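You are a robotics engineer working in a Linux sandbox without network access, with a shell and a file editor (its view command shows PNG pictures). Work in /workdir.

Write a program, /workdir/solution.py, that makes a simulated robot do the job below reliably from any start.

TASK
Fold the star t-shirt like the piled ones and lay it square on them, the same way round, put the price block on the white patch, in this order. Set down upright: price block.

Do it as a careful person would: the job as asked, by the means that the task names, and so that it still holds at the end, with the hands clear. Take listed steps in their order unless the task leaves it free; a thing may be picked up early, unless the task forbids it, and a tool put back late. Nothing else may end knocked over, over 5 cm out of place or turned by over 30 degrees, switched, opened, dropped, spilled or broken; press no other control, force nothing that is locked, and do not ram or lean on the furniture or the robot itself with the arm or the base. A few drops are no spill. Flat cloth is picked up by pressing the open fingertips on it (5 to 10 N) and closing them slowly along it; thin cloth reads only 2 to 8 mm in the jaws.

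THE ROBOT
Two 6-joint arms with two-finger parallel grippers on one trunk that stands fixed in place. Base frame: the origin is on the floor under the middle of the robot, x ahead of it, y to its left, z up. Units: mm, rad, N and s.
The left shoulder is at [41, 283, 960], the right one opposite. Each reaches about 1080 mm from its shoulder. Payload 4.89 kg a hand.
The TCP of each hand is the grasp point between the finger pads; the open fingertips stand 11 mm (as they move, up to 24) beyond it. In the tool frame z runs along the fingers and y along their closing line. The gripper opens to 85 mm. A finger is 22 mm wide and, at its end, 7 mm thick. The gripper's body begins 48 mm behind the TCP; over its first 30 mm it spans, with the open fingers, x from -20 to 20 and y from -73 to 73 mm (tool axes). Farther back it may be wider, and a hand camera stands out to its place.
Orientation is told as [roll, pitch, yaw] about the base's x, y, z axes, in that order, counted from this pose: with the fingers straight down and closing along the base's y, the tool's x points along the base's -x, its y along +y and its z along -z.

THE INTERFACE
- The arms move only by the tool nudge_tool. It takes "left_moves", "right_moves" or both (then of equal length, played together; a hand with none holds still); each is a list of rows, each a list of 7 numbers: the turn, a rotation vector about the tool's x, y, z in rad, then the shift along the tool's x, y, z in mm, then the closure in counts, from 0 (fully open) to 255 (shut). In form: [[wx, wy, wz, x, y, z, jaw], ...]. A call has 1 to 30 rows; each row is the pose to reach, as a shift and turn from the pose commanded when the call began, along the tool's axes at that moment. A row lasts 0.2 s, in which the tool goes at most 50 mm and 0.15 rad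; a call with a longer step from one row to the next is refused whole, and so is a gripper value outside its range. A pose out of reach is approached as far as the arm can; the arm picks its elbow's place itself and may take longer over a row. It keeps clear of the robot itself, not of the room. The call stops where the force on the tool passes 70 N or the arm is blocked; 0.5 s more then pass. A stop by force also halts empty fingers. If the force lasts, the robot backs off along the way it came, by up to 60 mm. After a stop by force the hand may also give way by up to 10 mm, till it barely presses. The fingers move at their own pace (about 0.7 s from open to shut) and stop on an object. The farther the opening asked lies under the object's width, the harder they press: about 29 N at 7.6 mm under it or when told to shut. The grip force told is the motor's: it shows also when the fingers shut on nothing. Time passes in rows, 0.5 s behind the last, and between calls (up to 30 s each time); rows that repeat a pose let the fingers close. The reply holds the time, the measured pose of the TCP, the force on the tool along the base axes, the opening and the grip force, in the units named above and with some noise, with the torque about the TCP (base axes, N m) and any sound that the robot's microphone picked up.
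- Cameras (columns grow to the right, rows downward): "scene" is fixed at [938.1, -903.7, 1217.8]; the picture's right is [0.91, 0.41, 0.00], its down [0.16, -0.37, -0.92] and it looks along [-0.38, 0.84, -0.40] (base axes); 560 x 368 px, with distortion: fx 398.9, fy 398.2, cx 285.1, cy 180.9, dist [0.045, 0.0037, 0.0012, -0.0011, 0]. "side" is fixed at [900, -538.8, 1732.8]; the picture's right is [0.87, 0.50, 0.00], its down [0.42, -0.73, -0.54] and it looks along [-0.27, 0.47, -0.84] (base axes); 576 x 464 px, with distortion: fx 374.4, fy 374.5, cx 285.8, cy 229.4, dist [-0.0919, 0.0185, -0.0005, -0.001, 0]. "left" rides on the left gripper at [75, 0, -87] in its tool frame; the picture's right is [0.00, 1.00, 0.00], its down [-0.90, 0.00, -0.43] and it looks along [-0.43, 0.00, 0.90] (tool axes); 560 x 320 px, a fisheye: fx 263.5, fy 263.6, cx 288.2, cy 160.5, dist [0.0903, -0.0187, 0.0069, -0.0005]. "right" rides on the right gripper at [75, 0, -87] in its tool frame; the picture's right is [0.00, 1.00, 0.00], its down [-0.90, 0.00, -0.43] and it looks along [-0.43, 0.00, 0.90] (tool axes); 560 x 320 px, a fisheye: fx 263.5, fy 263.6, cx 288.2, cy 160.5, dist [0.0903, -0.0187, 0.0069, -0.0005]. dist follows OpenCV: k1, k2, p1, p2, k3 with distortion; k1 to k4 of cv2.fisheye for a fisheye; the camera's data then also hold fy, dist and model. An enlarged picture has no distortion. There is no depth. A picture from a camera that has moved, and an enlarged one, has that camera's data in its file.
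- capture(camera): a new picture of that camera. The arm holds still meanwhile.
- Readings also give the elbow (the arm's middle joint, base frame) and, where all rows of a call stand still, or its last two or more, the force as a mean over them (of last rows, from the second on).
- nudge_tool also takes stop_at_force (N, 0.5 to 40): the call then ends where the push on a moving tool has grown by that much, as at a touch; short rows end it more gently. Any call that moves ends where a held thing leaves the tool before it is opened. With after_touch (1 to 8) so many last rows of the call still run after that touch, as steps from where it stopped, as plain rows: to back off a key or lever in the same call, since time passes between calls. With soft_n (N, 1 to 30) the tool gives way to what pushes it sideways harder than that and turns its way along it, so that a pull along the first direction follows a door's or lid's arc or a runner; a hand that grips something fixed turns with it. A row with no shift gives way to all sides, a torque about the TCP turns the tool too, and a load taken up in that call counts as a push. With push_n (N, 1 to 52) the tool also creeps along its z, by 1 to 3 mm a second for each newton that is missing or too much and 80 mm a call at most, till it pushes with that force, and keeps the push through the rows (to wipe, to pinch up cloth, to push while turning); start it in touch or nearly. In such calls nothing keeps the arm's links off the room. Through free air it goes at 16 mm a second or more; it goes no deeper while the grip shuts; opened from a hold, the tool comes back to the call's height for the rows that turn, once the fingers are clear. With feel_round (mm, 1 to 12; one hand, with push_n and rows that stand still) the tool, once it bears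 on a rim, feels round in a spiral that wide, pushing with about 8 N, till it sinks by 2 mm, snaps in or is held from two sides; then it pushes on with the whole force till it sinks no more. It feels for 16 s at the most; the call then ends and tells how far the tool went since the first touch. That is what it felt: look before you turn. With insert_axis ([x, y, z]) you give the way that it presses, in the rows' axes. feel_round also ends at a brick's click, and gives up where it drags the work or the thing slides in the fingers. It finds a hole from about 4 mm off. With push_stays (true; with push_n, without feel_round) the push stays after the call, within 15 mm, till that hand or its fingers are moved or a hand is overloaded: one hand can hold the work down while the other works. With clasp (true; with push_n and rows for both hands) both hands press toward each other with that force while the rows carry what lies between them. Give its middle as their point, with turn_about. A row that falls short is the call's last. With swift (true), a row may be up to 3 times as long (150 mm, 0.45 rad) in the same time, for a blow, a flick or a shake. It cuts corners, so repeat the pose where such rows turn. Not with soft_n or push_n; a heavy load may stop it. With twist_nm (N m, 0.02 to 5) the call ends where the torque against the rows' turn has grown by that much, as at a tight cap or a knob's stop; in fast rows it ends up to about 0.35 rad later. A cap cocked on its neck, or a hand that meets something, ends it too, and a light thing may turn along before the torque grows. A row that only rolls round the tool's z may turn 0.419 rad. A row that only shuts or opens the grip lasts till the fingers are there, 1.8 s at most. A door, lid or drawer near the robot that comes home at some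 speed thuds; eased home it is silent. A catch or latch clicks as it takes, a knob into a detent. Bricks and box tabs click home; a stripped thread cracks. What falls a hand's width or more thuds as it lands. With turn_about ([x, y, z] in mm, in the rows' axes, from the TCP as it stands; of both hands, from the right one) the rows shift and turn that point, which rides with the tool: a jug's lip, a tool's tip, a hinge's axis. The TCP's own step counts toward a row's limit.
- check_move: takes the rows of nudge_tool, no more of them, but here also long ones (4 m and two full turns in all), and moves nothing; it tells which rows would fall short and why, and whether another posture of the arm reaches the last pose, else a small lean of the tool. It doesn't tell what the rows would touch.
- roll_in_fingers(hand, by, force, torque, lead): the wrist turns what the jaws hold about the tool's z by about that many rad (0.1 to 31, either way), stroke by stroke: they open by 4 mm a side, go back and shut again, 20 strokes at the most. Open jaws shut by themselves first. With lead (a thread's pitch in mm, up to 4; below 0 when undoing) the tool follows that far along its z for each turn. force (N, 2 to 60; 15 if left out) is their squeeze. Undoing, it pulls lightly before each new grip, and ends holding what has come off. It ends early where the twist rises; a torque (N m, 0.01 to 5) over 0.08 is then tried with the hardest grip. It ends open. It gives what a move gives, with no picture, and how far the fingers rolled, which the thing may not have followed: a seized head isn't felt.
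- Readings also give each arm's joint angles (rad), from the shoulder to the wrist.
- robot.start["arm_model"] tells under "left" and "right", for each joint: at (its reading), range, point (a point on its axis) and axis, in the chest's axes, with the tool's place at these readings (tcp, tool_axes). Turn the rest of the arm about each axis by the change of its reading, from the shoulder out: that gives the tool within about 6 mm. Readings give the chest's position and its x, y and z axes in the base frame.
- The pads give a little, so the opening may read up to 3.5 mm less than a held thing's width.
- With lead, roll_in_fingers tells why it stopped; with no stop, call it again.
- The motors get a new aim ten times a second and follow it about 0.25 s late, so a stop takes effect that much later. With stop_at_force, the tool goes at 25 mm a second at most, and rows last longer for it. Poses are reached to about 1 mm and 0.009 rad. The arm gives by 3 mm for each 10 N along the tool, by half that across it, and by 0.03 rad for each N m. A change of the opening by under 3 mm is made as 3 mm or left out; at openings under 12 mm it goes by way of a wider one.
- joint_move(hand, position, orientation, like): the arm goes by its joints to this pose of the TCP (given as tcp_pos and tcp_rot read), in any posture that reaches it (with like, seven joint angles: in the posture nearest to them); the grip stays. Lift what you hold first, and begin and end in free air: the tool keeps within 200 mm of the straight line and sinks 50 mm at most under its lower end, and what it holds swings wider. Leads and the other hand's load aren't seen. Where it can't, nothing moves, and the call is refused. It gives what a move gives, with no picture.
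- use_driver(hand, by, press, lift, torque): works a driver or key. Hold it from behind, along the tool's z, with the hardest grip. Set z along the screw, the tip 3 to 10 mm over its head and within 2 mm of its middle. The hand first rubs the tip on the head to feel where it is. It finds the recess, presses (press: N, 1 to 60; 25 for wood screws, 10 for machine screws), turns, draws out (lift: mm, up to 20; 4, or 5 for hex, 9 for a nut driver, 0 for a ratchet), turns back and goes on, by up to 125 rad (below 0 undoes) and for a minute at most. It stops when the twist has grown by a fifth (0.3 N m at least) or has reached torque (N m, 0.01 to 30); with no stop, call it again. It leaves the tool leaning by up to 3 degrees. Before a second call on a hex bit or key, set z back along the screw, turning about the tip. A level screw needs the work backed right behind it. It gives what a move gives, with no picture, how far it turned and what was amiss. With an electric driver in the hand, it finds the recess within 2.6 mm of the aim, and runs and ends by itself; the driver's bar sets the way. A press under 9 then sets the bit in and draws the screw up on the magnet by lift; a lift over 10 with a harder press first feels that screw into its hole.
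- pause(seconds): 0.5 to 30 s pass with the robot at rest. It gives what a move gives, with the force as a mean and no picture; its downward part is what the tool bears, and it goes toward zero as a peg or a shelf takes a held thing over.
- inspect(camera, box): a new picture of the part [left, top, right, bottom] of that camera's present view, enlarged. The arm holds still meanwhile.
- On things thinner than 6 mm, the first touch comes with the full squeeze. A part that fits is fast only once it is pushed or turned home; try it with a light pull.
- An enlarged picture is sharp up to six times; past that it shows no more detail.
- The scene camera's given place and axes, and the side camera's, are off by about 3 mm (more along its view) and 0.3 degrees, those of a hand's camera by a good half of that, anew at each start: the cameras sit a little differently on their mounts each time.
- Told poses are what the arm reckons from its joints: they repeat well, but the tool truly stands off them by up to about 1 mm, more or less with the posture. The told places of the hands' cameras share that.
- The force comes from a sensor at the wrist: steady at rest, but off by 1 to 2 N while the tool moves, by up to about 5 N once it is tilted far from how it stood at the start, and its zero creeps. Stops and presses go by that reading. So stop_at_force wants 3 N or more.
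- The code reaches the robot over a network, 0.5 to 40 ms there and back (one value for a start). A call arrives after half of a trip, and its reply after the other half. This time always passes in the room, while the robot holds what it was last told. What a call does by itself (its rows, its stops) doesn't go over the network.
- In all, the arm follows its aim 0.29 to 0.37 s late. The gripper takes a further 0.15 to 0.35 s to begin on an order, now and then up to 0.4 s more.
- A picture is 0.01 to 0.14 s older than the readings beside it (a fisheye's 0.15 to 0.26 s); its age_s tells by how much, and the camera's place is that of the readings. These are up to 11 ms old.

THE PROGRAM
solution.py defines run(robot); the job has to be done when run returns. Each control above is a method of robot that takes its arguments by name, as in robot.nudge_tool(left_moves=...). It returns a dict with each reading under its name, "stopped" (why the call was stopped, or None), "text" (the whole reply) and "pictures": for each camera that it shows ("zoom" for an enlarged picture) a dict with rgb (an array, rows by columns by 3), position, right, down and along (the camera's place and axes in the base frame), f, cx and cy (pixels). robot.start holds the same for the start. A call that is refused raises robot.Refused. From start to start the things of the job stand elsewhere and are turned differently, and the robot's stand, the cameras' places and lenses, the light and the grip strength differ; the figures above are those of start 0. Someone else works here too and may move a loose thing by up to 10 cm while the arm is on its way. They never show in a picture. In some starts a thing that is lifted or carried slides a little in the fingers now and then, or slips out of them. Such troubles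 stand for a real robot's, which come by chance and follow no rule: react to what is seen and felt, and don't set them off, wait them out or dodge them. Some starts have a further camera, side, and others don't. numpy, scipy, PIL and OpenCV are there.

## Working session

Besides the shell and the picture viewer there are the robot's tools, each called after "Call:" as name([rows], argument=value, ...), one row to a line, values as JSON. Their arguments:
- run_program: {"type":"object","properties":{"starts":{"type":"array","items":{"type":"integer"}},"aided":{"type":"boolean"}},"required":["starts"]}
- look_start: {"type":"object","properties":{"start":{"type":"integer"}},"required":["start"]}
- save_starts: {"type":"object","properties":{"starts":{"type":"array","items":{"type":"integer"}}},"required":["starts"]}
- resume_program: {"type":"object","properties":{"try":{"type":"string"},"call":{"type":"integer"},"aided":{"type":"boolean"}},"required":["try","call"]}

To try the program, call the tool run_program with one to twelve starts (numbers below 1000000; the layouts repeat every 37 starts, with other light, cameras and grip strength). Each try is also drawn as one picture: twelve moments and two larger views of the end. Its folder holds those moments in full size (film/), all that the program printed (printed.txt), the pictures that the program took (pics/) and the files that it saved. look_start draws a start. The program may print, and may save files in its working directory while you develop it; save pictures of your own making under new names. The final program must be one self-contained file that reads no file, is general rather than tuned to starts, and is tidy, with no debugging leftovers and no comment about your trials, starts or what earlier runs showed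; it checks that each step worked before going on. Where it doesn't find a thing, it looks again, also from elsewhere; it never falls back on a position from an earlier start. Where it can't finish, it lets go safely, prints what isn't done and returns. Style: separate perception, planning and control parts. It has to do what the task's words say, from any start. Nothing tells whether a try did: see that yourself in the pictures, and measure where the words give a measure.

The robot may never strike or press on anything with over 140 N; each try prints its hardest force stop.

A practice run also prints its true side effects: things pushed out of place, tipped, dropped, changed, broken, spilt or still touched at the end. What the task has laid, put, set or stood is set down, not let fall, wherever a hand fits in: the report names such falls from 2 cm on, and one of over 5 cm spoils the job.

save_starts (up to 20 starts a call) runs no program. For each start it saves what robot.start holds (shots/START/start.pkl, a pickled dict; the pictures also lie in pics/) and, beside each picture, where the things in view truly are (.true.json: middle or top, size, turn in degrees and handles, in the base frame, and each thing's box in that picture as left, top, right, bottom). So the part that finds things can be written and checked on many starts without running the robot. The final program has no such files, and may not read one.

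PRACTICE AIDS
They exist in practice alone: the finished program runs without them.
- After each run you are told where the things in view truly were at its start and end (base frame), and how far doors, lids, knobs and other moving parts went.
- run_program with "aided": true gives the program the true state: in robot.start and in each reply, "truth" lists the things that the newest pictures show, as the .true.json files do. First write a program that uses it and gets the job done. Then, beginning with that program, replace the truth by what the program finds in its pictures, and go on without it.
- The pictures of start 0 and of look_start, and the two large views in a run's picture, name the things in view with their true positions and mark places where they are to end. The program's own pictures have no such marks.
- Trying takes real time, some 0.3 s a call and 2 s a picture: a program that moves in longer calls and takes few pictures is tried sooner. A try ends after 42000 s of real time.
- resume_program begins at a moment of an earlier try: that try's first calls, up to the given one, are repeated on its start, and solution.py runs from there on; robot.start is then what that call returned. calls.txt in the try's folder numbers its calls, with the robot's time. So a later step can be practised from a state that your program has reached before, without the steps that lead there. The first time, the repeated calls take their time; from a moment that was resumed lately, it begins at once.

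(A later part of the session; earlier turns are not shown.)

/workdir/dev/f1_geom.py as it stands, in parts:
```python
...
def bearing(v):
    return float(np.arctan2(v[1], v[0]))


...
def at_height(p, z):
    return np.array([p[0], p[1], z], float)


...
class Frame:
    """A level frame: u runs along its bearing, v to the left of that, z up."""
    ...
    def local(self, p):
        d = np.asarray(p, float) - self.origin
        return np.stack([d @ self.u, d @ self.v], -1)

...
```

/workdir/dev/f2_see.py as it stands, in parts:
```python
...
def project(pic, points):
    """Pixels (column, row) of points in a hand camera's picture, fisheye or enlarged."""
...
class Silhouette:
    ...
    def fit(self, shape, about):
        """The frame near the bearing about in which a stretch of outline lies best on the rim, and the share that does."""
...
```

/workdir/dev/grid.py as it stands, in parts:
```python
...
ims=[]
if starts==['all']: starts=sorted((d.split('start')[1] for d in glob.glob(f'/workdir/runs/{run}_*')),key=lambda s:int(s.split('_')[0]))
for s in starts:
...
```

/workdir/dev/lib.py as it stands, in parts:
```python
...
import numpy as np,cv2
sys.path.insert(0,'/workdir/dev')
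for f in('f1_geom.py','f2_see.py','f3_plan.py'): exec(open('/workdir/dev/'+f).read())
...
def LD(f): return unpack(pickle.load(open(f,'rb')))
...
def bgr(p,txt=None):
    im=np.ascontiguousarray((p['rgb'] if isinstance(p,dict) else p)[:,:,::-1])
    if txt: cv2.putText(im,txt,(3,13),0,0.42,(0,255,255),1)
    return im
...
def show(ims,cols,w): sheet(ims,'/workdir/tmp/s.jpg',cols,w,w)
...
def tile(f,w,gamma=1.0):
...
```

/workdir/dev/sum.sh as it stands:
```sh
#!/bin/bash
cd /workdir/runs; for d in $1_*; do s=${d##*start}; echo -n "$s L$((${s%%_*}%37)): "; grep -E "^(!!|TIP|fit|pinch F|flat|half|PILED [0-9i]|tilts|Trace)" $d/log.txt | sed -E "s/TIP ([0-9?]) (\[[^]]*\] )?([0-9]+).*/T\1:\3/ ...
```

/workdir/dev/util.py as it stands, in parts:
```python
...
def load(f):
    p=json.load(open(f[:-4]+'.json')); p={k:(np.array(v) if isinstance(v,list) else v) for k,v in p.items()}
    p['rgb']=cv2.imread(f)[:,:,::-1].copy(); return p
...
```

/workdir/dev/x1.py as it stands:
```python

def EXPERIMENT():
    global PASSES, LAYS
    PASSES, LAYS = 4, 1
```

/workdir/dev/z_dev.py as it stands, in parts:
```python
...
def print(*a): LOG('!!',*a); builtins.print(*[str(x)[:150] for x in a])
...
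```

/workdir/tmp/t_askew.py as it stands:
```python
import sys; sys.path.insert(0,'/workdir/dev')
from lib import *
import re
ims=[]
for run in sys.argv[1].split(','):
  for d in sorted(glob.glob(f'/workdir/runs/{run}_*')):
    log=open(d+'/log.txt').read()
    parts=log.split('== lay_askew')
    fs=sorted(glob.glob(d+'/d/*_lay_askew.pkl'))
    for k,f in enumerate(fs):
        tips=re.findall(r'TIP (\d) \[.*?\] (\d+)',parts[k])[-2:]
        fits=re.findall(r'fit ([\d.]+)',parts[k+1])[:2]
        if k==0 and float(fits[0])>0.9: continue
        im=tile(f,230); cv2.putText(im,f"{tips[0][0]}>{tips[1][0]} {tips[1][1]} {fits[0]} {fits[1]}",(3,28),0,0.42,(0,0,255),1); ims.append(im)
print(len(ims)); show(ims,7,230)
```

```bash
cd /workdir; dev/sum.sh 022 600; sed -i 's/if k==0 and float(fits\[0\])>0.9: continue//' tmp/t_askew.py; python3 tmp/t_askew.py 022; head -12 runs/022_start3432/log.txt | cut -c1-200
```

```text
3404 L0: T3:261;T2:478;f0.37;f0.27;!! the hands did not hold opposite corners.;T3:477;f0.94;f0.31;hem-426;{0.0, 0.0};[-2.6, -217.7] top 2.82 end -9.95;{0.3, 0.25};{0.55, 0.3};PILED 16.73 star [-14.7, -3.5] 1.26 rim [-113.5, -98.0] [104.8, 107.5];

3405 L1: T3:257;T2:456;f0.49;f0.5;!! the hands did not hold opposite corners.;T3:383;f0.46;f0.41;!! the hands did not hold opposite corners.;T3:437;f0.5;f0.4;!! the hands did not hold opposite corners.;T2:394;f0.74;f0.47;!! the hands did not hold opposite corners.;!! Not done: folding the shirt, as it did not come out right.;!! Not done: placing the price block, which comes after the shirt.;

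3407 L3: T3:263;T1:456;f0.55;f0.6;!! the hands did not hold opposite corners.;T3:390;f0.54;f0.34;!! the hands did not hold opposite corners.;T2:478;f0.91;f0.5;!! the star is not to be seen.;T3:458;f0.68;f0.43;!! the hands did not hold opposite corners.;!! Not done: folding the shirt, as it did not come out right.;!! Not done: placing the price block, which comes after the shirt.;

3408 L4: T3:283;T1:445;f1.0;f0.31;hem-426;{0.15, 0.0};[-7.7, -218.3] top 14.45 end 16.75;{0.34, 0.3};{0.64, 0.3};PILED 24.3 star [-12.2, -3.9] -1.61 rim [-112.0, -114.4] [118.9, 101.5];!! Not done well: the shirt lies on the pile, but 24 mm off.;

3413 L9: T3:261;T1:455;f0.99;f0.45;hem-431;{0.0, 0.0};[-2.9, -218.8] top 6.15 end -1.2;{0.3, 0.0};{0.55, 0.3};PILED 17.77 star [-8.0, -13.7] 4.19 rim [-115.0, -105.5] [114.4, 101.5];

3418 L14: T3:280;T1:450;f0.98;f0.49;hem-422;{0.43, 0.2};[-2.9, -218.8] top 0.74 end -30.07;[-2.2, -219.9] top -1.63 end -34.79;[-1.5, -222.1] top -2.94 end -39.89;[-2.9, -222.1] top -2.25 end -40.52;{0.34, 0.35};{0.98, 0.38};PILED 24.48 star [11.8, 4.9] -10.51 rim [-120.9, -112.9] [107.9, 94.0];!! Not done well: the shirt lies on the pile, but 24 mm off.;!! The price block: it is no longer where it was seen.;!! The price block: it is no longer where it was seen.;

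3421 L17: T3:265;T1:459;f0.6;f0.47;!! the hands did not hold opposite corners.;T3:383;f0.46;f0.43;!! the hands did not hold opposite corners.;T0:467;!! stopped in row 12 (right hand): the held thing left the tool;T0:469;T2:419;f0.36;f0.65;!! the hands did not hold opposite corners.;!! Not done: folding the shirt, as it did not come out right.;!! Not done: placing the price block, which comes after the shirt.;

3423 L19: T3:249;T2:454;f0.45;f0.72;!! the hands did not hold opposite corners.;T3:401;f0.53;f0.41;!! the hands did not hold opposite corners.;T0:458;f0.49;f0.47;!! the hands did not hold opposite corners.;T2:310;f0.53;f0.26;!! the hands did not hold opposite corners.;!! Not done: folding the shirt, as it did not come out right.;!! Not done: placing the price block, which comes after the shirt.;!! Not done: putting the tub back, as the tub is out of reach.;

3425 L21: T3:255;T2:432;f0.41;f0.35;!! the hands did not hold opposite corners.;T3:384;f0.52;f0.54;!! the hands did not hold opposite corners.;T3:374;f0.57;f0.38;!! the hands did not hold opposite corners.;T0:470;f0.41;f0.32;!! the hands did not hold opposite corners.;!! Not done: folding the shirt, as it did not come out right.;!! Not done: placing the price block, which comes after the shirt.;!! Not done: putting the tub back, as the tub is out of reach.;

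3432 L28: !! Not done: the whole job, as the table is not to be felt.;

3433 L29: T3:273;T2:448;f0.34;f0.68;!! the hands did not hold opposite corners.;T0:418;f0.45;f0.83;!! the hem corner was in the right hand.;T2:413;f0.64;f0.52;!! the hands did not hold opposite corners.;T1:452;f0.36;f0.73;!! the hands did not hold opposite corners.;!! Not done: folding the shirt, as it did not come out right.;!! Not done: placing the price block, which comes after the shirt.;

3440 L36: T3:260;T1:455;f1.0;f0.46;hem-426;{0.43, 0.2};[-6.2, -225.3] top -0.11 end -21.06;{0.39, 0.45};{0.95, 0.38};PILED 13.5 star [10.9, -1.1] -2.57 rim [-110.5, -100.2] [121.1, 94.0];

== survey
   t=2.7 r=2 n=10 l:[510, 400, 1310] F[-1.2, 0.0, -0.3] gap 85.0 r:[510, -200, 1310] F[-0.4, -0.3, -0.5] gap 85.0  
board None
   t=5.2 r=5 n=8 l:[600, 150, 1310] F[-1.0, 0.4, 0.2] gap 85.0 r:[600, -350, 1310] F[-0.1, 0.4, -0.4] gap 85.0  
board (([528, -55, 899], 42.7), -120)
   t=9.1 r=11 n=15 r:[429, 140, 932] F[0.3, -0.1, 0.5] gap 30.0  
   t=12.8 r=14 n=15 r:[430, 140, 887] F[0.0, 0.3, 0.1] gap 30.0  
   t=14.0 r=15 n=3 r:[429, 140, 1012] F[0.2, 0.5, 0.0] gap 30.0  
!! Not done: the whole job, as the table is not to be felt.Traceback (most recent call last):
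  File "/workdir/tmp/t_askew.py", line 14, in <module>
    im=tile(f,230); cv2.putText(im,f"{tips[0][0]}>{tips[1][0]} {tips[1][1]} {fits[0]} {fits[1]}",(3,28),0,0.42,(0,0,255),1); ims.append(im)
                                                   ~~~~^^^
IndexError: list index out of range
```

View /workdir/tmp/s.jpg

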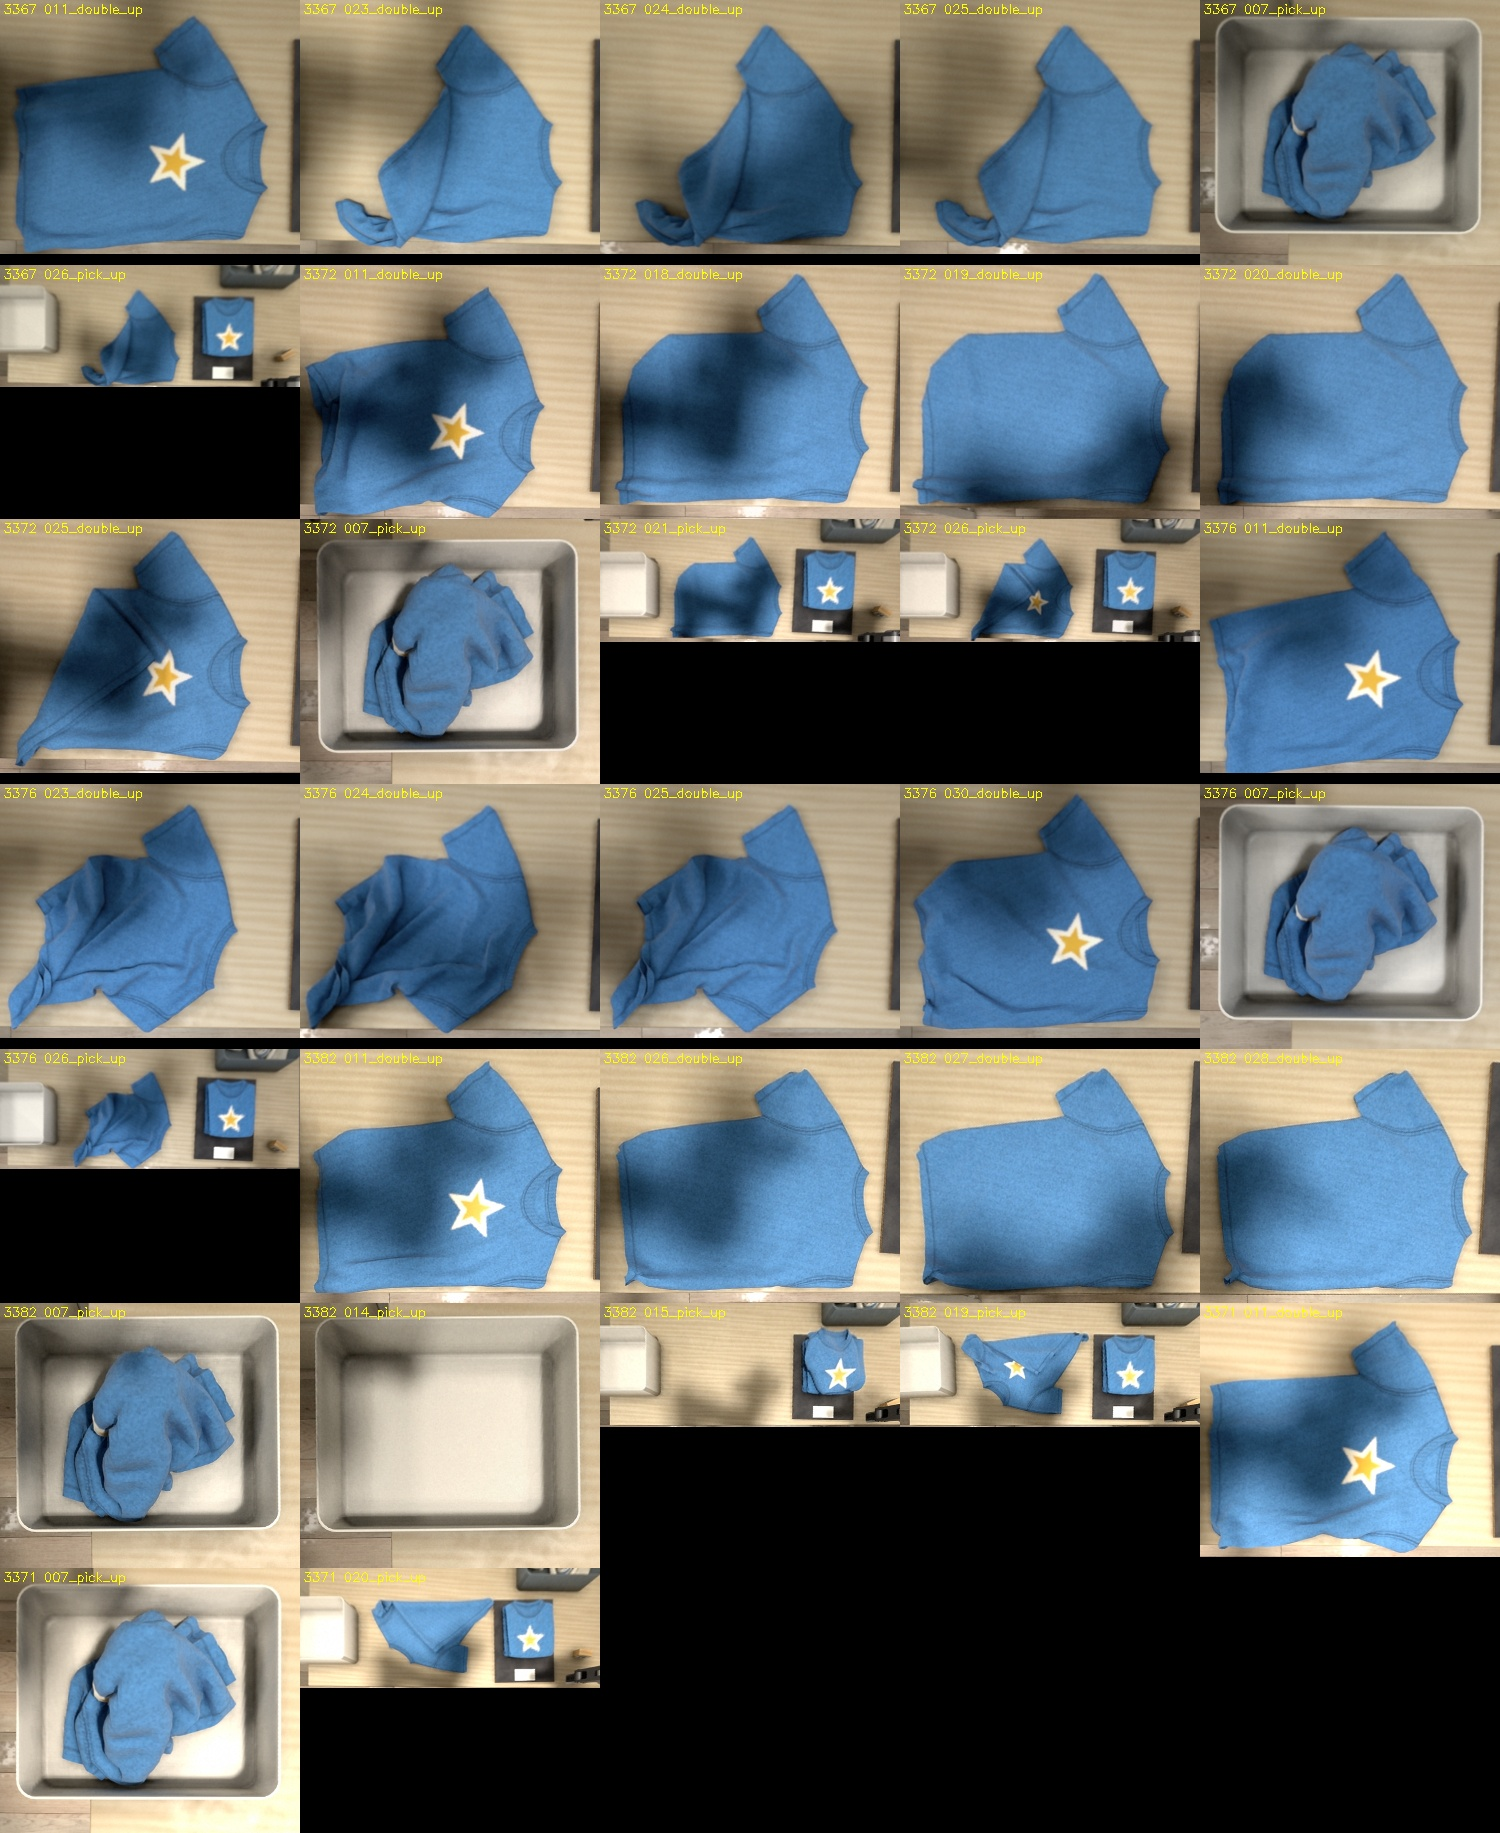

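```bash
cd /workdir; sed -i 's/f"{tips\[0\]\[0\]}>{tips\[1\]\[0\]} {tips\[1\]\[1\]} {fits\[0\]} {fits\[1\]}"/">".join(t[0] for t in tips)+f" {tips[-1][1]} {fits[0]} {fits[1]}"/' tmp/t_askew.py; python3 tmp/t_askew.py 022; for d in runs/022_*; do echo -n "${d##*start} "; grep ^TIP $d/log.txt | head -2 | tr '\n' ' '; echo; done
```

```text
3404 TIP 3 [-10.2, -46.3, -6.2] 261 [180.8, 82.8, 183.8, 243.8] TIP 2 [20.9, -31.6, -8.2] 478 [316.8, 475.8, 465.8, 24.8] 
3405 TIP 3 [-15.9, -8.5, -7.1] 257 [173.9, 78.9, 83.9, 242.9] TIP 2 [-10.6, -6.6, -11.1] 456 [291.9, 457.9, 442.9, 2.9] 
3407 TIP 3 [-16.4, -15.2, -6.2] 263 [186.8, 84.8, 73.8, 251.8] TIP 1 [6.5, -6.6, 3.8] 456 [283.8, 457.8, 442.8, 3.8] 
3408 TIP 3 [-9.3, -6.4, -6.2] 283 [181.8, 83.8, 106.8, 271.8] TIP 1 [0.6, -7.4, 5.8] 445 [284.8, 443.8, 434.8, 1.8] 
3413 TIP 3 [-11.4, -20.9, -4.2] 261 [192.8, 96.8, 80.8, 249.8] TIP 1 [10.8, -7.0, 4.8] 455 [293.8, 454.8, 441.8, 6.8] 
3418 TIP 3 [-0.8, -5.6, -6.0] 280 [182.0, 90.0, 91.0, 272.0] TIP 1 [10.2, -10.3, 3.0] 450 [275.0, 449.0, 431.0, 3.0] 
3421 TIP 3 [-9.2, -20.5, -6.6] 265 [186.4, 95.4, 109.4, 251.4] TIP 1 [21.9, -9.4, 2.4] 459 [288.4, 460.4, 442.4, 3.4] 
3423 TIP 3 [-12.0, -11.7, -10.1] 249 [185.9, 76.9, 98.9, 235.9] TIP 2 [-12.4, -6.5, -12.1] 454 [288.9, 455.9, 441.9, -0.1] 
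3425 TIP 3 [-8.4, -3.5, -9.2] 255 [182.8, 78.8, 75.8, 244.8] TIP 2 [-13.7, 15.9, -3.2] 432 [260.8, 433.8, 426.8, -2.2] 
3432 
3433 TIP 3 [-11.7, -14.3, -7.6] 273 [190.4, 97.4, 183.4, 254.4] TIP 2 [14.4, -19.5, -7.6] 448 [292.4, 460.4, 438.4, 2.4] 
3440 TIP 3 [-16.6, -9.4, -7.4] 260 [190.6, 81.6, 65.6, 246.6] TIP 1 [8.1, 1.7, 2.6] 455 [292.6, 452.6, 437.6, 10.6] Traceback (most recent call last):
  File "/workdir/tmp/t_askew.py", line 14, in <module>
    im=tile(f,230); cv2.putText(im,">".join(t[0] for t in tips)+f" {tips[-1][1]} {fits[0]} {fits[1]}",(3,28),0,0.42,(0,0,255),1); ims.append(im)
                                                                                  ~~~~^^^
IndexError: list index out of range
```

View /workdir/tmp/s.jpg

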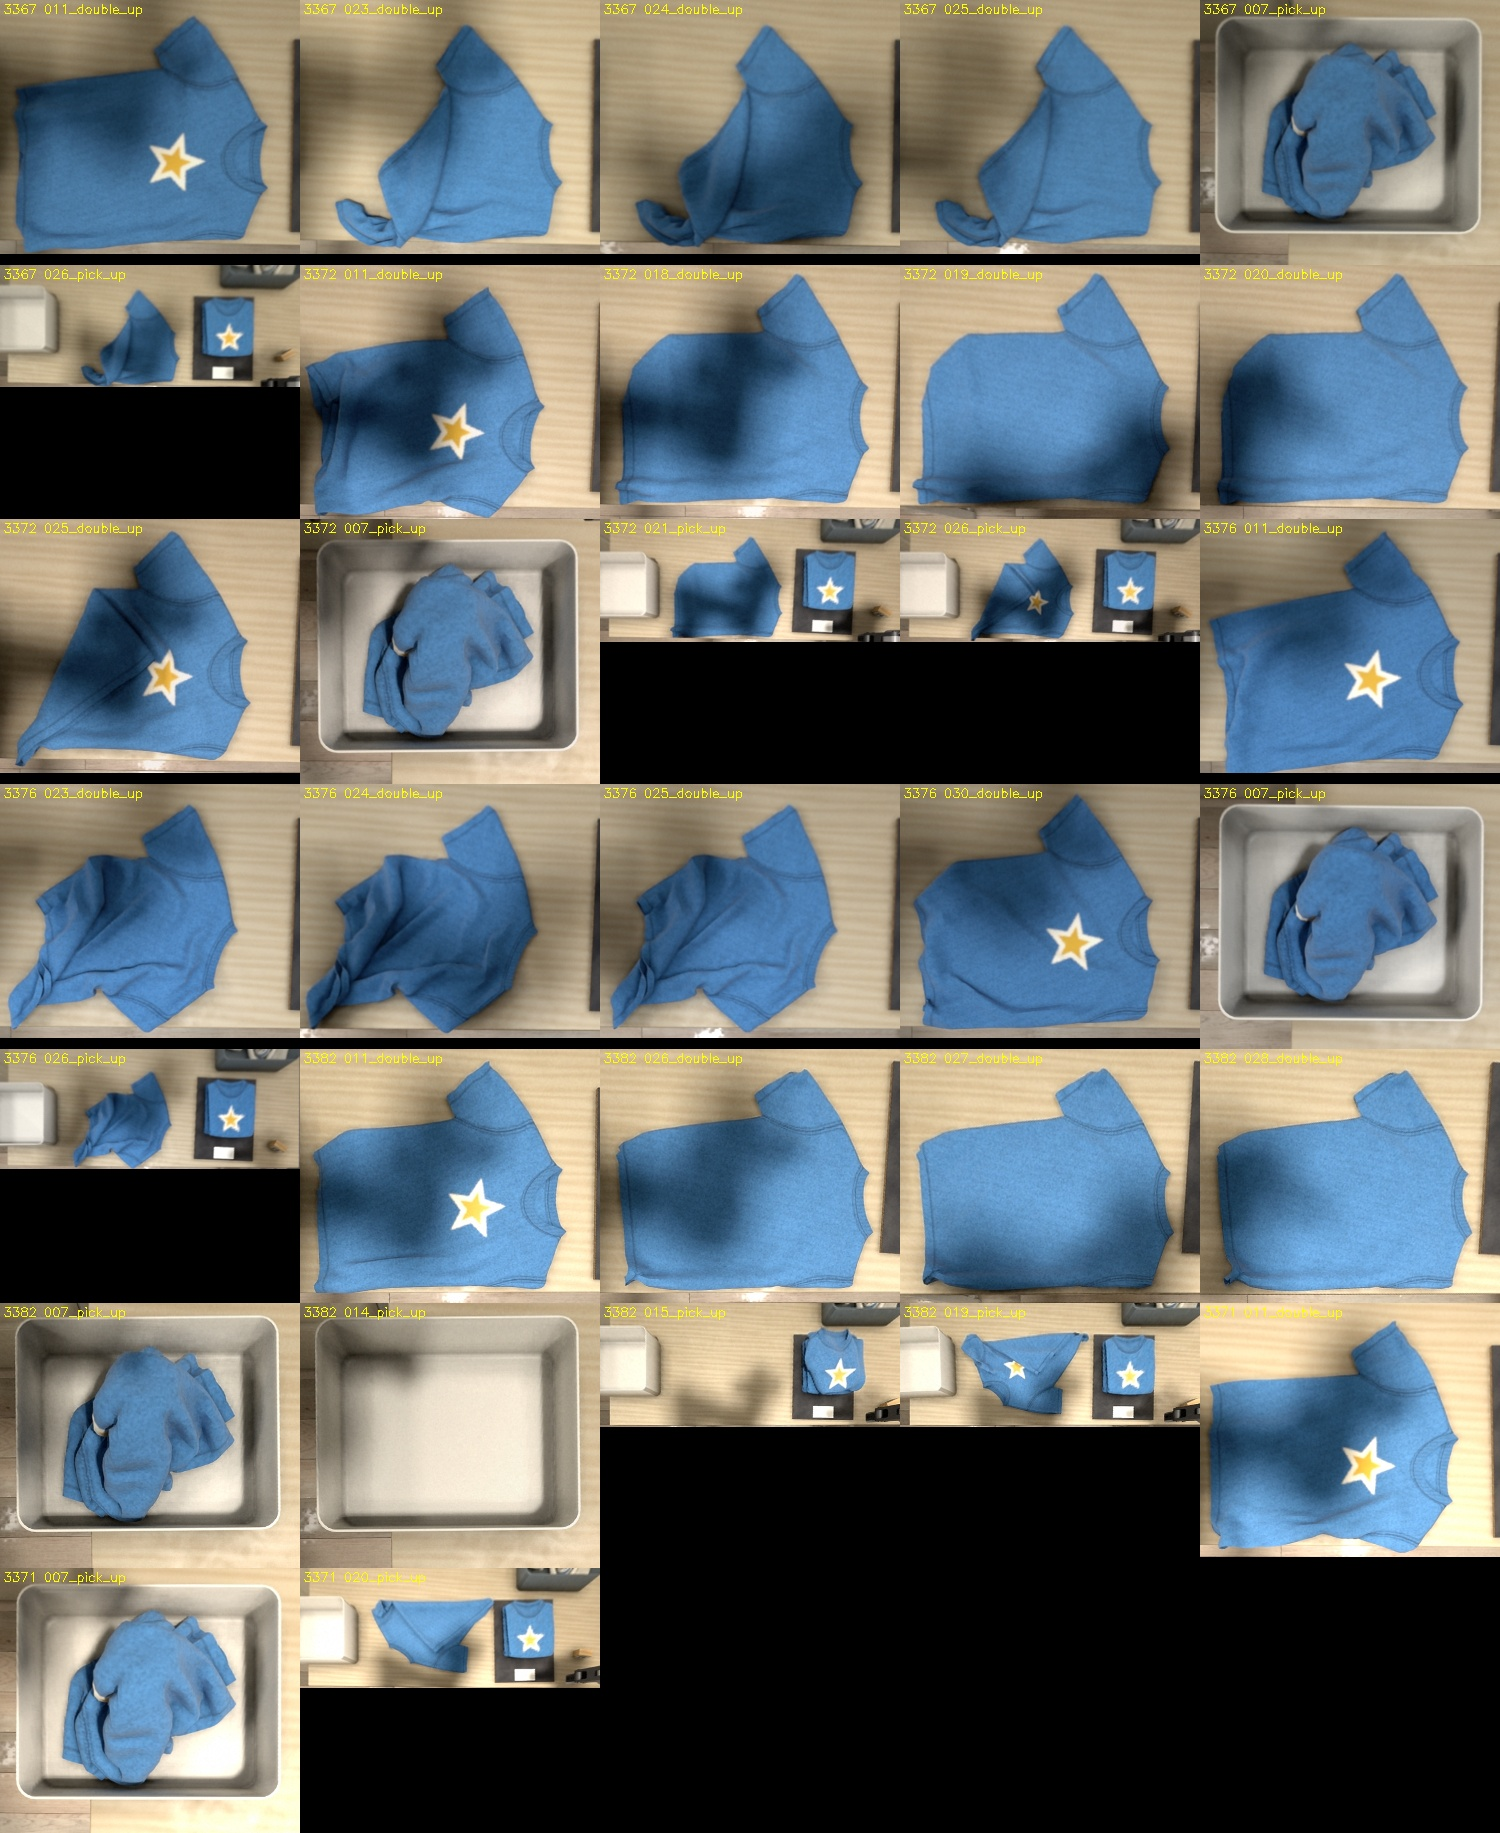

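```bash
cd /workdir; cat > tmp/t_askew.py <<'E'
import sys; sys.path.insert(0,'/workdir/dev')
from lib import *
import re
ims=[]; first=len(sys.argv)>2
for run in sys.argv[1].split(','):
  for d in sorted(glob.glob(f'/workdir/runs/{run}_*')):
    parts=open(d+'/log.txt').read().split('== lay_askew')
    labels=[]
    for a,b in zip(parts,parts[1:]):
        tips=re.findall(r'TIP (\d) \[.*?\] (\d+)',a)[-2:]; fits=re.findall(r'fit ([\d.]+)',b)[:2]
        if fits: labels.append(">".join(t[0] for t in tips)+f" {tips[-1][1] if tips else ''} {fits[0]} {fits[1]}")
    for f,l in list(zip(sorted(glob.glob(d+'/d/*_lay_askew.pkl')),labels))[:1 if first else 9]:
        im=tile(f,200); cv2.putText(im,l,(3,28),0,0.42,(0,0,255),1); ims.append(im)
print(len(ims)); show(ims,7,200)
E
python3 tmp/t_askew.py 022
```

```text
29
```

View /workdir/tmp/s.jpg

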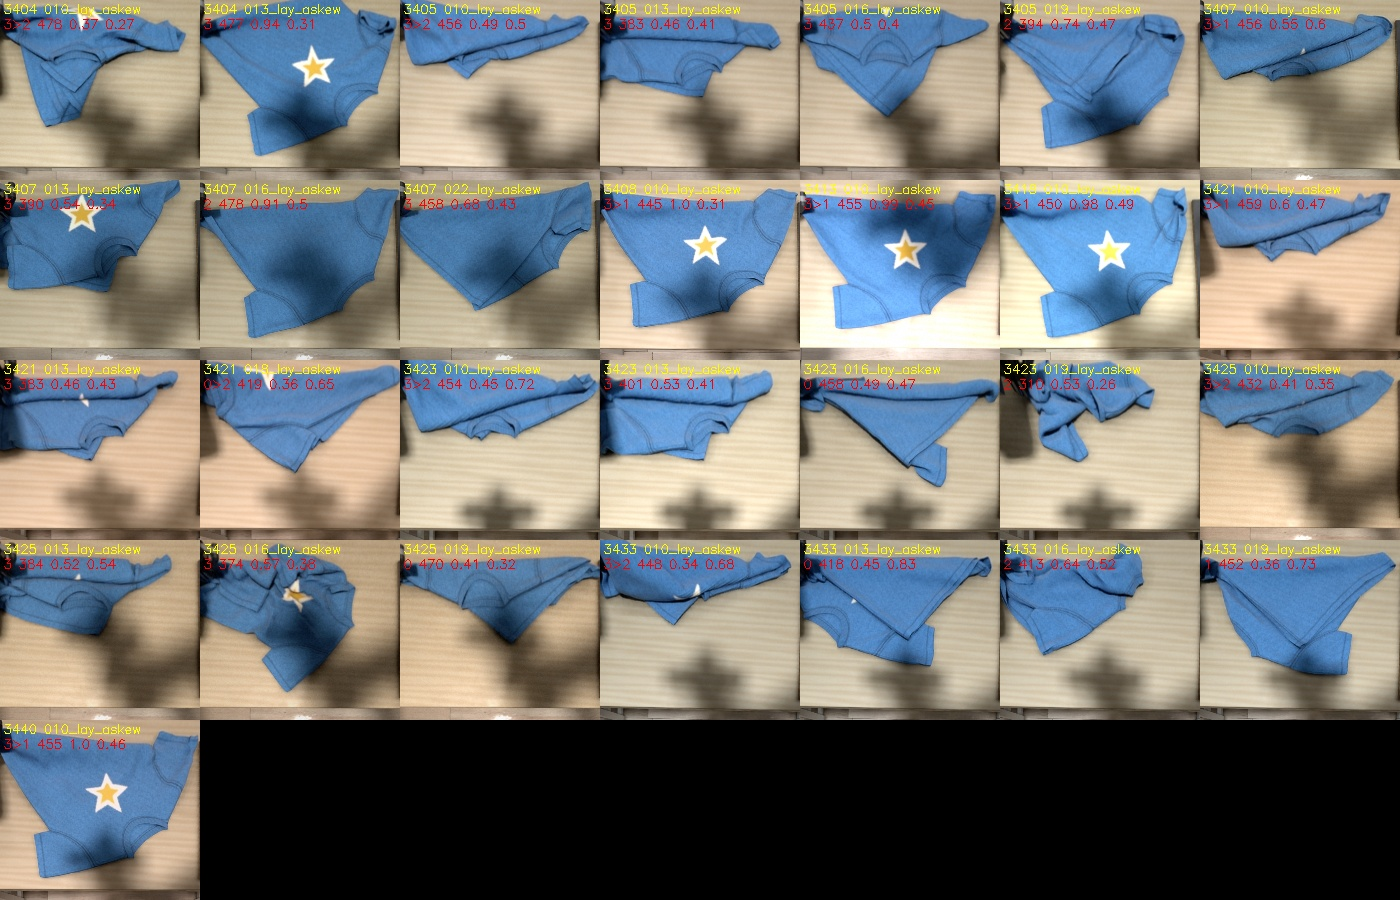

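```bash
cd /workdir; cat > tmp/t_two.py <<'E'
import sys; sys.path.insert(0,'/workdir/dev')
from lib import *
import re
for run in sys.argv[1].split(','):
  for d in sorted(glob.glob(f'/workdir/runs/{run}_*')):
    fs=sorted(glob.glob(d+'/d/*_hang.pkl'))
    if len(fs)<2: continue
    x=pickle.load(open(fs[1],'rb')); 
    if not x['truth'] or x['tip'] is None: continue
    oc=np.array(x['truth']['own_corners']); F=Frame(x['top'],bearing(x['top']-[60,420,0]))
    log=open(d+'/log.txt').read(); t=[m.end() for m in re.finditer('TIP',log)]
    gap=re.search(r'gap ([\d.]+)',log[t[1]:]).group(1); fit=re.search(r'fit ([\d.]+)',log)
    L=lambda p:np.r_[F.local(p),p[2]-x['top'][2]].round().astype(int).tolist()
    print(d[-4:],int(d.split('start')[1])%37,'tip',L(x['tip']),'hem',L(oc[1]),'sleeve',L(oc[2]),'gap',gap,'fit',fit and fit.group(1))
E
python3 tmp/t_two.py 021,022
```

```text
3367 0 tip [-52, 23, -454] hem [-65, 23, -458] sleeve [21, -8, -441] gap 1.6 fit 1.0
3369 2 tip [-35, 32, -462] hem [-32, 13, -472] sleeve [34, 37, -460] gap 2.4 fit 0.79
3370 3 tip [53, 26, -474] hem [-24, 31, -478] sleeve [36, 19, -469] gap 80.3 fit 0.46
3371 4 tip [-22, 7, -458] hem [-29, 7, -464] sleeve [27, 60, -444] gap 2.8 fit 1.0
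3372 5 tip [-37, 37, -442] hem [-49, 37, -454] sleeve [44, -6, -444] gap 2.4 fit 0.88
3373 6 tip [-41, 39, -450] hem [-52, 36, -451] sleeve [44, -1, -443] gap 1.9 fit 0.86
3374 7 tip [-18, 46, -450] hem [-27, 58, -453] sleeve [15, -27, -438] gap 2.4 fit 0.97
3376 9 tip [-19, 52, -450] hem [-31, 54, -457] sleeve [30, -9, -445] gap 1.9 fit 1.0
3377 10 tip [-38, 13, -454] hem [-59, 11, -456] sleeve [-1, 10, -441] gap 2.8 fit 1.0
3378 11 tip [-36, 37, -450] hem [-54, 38, -449] sleeve [42, -5, -433] gap 1.5 fit 1.0
3380 13 tip [-35, -33, -454] hem [-40, -32, -456] sleeve [-32, 64, -432] gap 2.9 fit 0.92
3382 15 tip [-41, -47, -446] hem [-53, -45, -448] sleeve [7, -5, -432] gap 2.5 fit 1.0
3404 0 tip [59, -14, -474] hem [-41, 51, -476] sleeve [27, 6, -466] gap 5.5 fit 0.37
3405 1 tip [4, 40, -454] hem [-48, 31, -458] sleeve [10, 51, -443] gap 2.7 fit 0.49
3407 3 tip [-45, -12, -454] hem [-54, -9, -458] sleeve [-38, 41, -443] gap 21.1 fit 0.55
3408 4 tip [-42, 68, -438] hem [-46, 74, -444] sleeve [37, -27, -435] gap 2.6 fit 1.0
3413 9 tip [-56, 32, -450] hem [-69, 32, -455] sleeve [14, -4, -442] gap 2.8 fit 0.99
3418 14 tip [-54, -27, -446] hem [-68, -22, -449] sleeve [-17, 28, -431] gap 2.5 fit 0.98
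3421 17 tip [-12, 18, -458] hem [-35, 20, -460] sleeve [7, 58, -442] gap 28.9 fit 0.6
3423 19 tip [-2, 16, -454] hem [-47, 17, -456] sleeve [7, 27, -442] gap 3.3 fit 0.45
3425 21 tip [-19, 39, -430] hem [-66, 42, -434] sleeve [1, 32, -427] gap 1.3 fit 0.41
3433 29 tip [38, 5, -446] hem [-28, 12, -460] sleeve [17, 17, -438] gap 16.0 fit 0.34
3440 36 tip [-68, -8, -450] hem [-75, -12, -453] sleeve [2, 12, -438] gap 2.7 fit 1.0
```

```bash
cd /workdir; cat > tmp/t_hang.py <<'E'
import sys; sys.path.insert(0,'/workdir/dev')
from lib import *
ims=[]
for s in sys.argv[1].split(','):
    f=sorted(glob.glob(f'/workdir/runs/0*_start{s}/d/*_hang.pkl'))[int(sys.argv[2])]; x=LD(f); oc=np.array(x['truth']['own_corners'])
    for p in x['pics']:
        c=project(p,at_height(x['top'],x['tip'][2]+40)); M=np.array([[2.,0,120-2*c[0]],[0,2.,90-2*c[1]]])
        im=cv2.warpAffine(bgr(p),M,(240,200),flags=cv2.INTER_CUBIC)
        for q,col in((oc[1],(0,255,0)),(oc[2],(0,0,255)),(x['tip'],(0,255,255))):
            cv2.circle(im,tuple(int(v) for v in M@np.r_[project(p,q),1]),3,col,1)
        cv2.putText(im,s,(3,13),0,0.42,(0,255,255),1); ims.append(im)
show(ims,6,240); print('ok')
E
python3 tmp/t_hang.py 3404,3405,3407,3421,3423,3425,3433,3408,3413,3380 1; for s in 3407 3421 3433 3404; do grep -A3 ^TIP runs/022_start$s/log.txt | sed -n '6,9p' | grep -v == | cut -c1-140; done
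```

```text
ok
TIP 1 [6.5, -6.6, 3.8] 456 [283.8, 457.8, 442.8, 3.8]
   t=76.7 r=887 n=11 l:[723, 36, 923] F[1.3, -1.4, 0.0] gap 21.1  
   t=79.8 r=958 n=12 l:[564, 310, 1116] F[0.6, -0.2, -1.5] gap 3.5 r:[569, -118, 1118] F[0.0, -0.3, -0.2] gap 2.4  
TIP 1 [21.9, -9.4, 2.4] 459 [288.4, 460.4, 442.4, 3.4]
   t=78.3 r=1042 n=11 l:[713, 207, 918] F[0.0, -0.3, -0.7] gap 28.9  
   t=81.5 r=1115 n=12 l:[514, 468, 1116] F[0.1, -0.9, -0.4] gap 3.6 r:[519, 42, 1118] F[-0.3, 0.1, 1.5] gap 2.0  
TIP 2 [14.4, -19.5, -7.6] 448 [292.4, 460.4, 438.4, 2.4]
   t=78.7 r=929 n=12 l:[903, 54, 929] F[2.9, 1.2, -0.4] gap 16.0  
   t=82.9 r=1041 n=13 l:[660, 345, 1117] F[0.9, -0.7, 0.2] gap 4.0 r:[671, -81, 1118] F[0.4, 0.6, 0.1] gap 2.9  
TIP 2 [20.9, -31.6, -8.2] 478 [316.8, 475.8, 465.8, 24.8]
   t=76.8 r=869 n=12 l:[812, 59, 903] F[-4.8, 1.8, 0.6] gap 5.5  
   t=81.0 r=968 n=14 l:[561, 380, 1118] F[-1.7, 0.2, -0.1] gap 2.8 r:[565, -48, 1117] F[-1.7, 0.2, -0.5] gap 1.6  
```

```bash
cd /workdir; ls; ls dev; wc -l dev/f*.py dev/z_dev.py dev/x1.py
```

```text
__pycache__
dev
pics
runs
shots
solution.py
start0
tmp
a1.py
a2.py
a3.py
a4.py
a5.py
a6.py
a7.py
a8.py
base0.py
build.sh
clear.py
d_dev.py
e1.py
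e2.py
e3.py
e4.py
e5.py
edges.json
f1_geom.py
f2_see.py
f3_plan.py
f4_rig.py
f5_job.py
fake.py
fake2.py
fake_sil.py
grid.py
h.py
h2.py
kin0.py
lib.py
old1
p1_geom.py
p2_cam.py
p3_top.py
p4_rig.py
p5_hang.py
p6_things.py
sheet.py
sum.sh
tops.py
util.py
x1.py
x2.py
z_dev.py
  160 dev/f1_geom.py
  291 dev/f2_see.py
  296 dev/f3_plan.py
  155 dev/f4_rig.py
  410 dev/f5_job.py
   78 dev/fake.py
   64 dev/fake2.py
   17 dev/fake_sil.py
   88 dev/z_dev.py
    4 dev/x1.py
 1563 total
```

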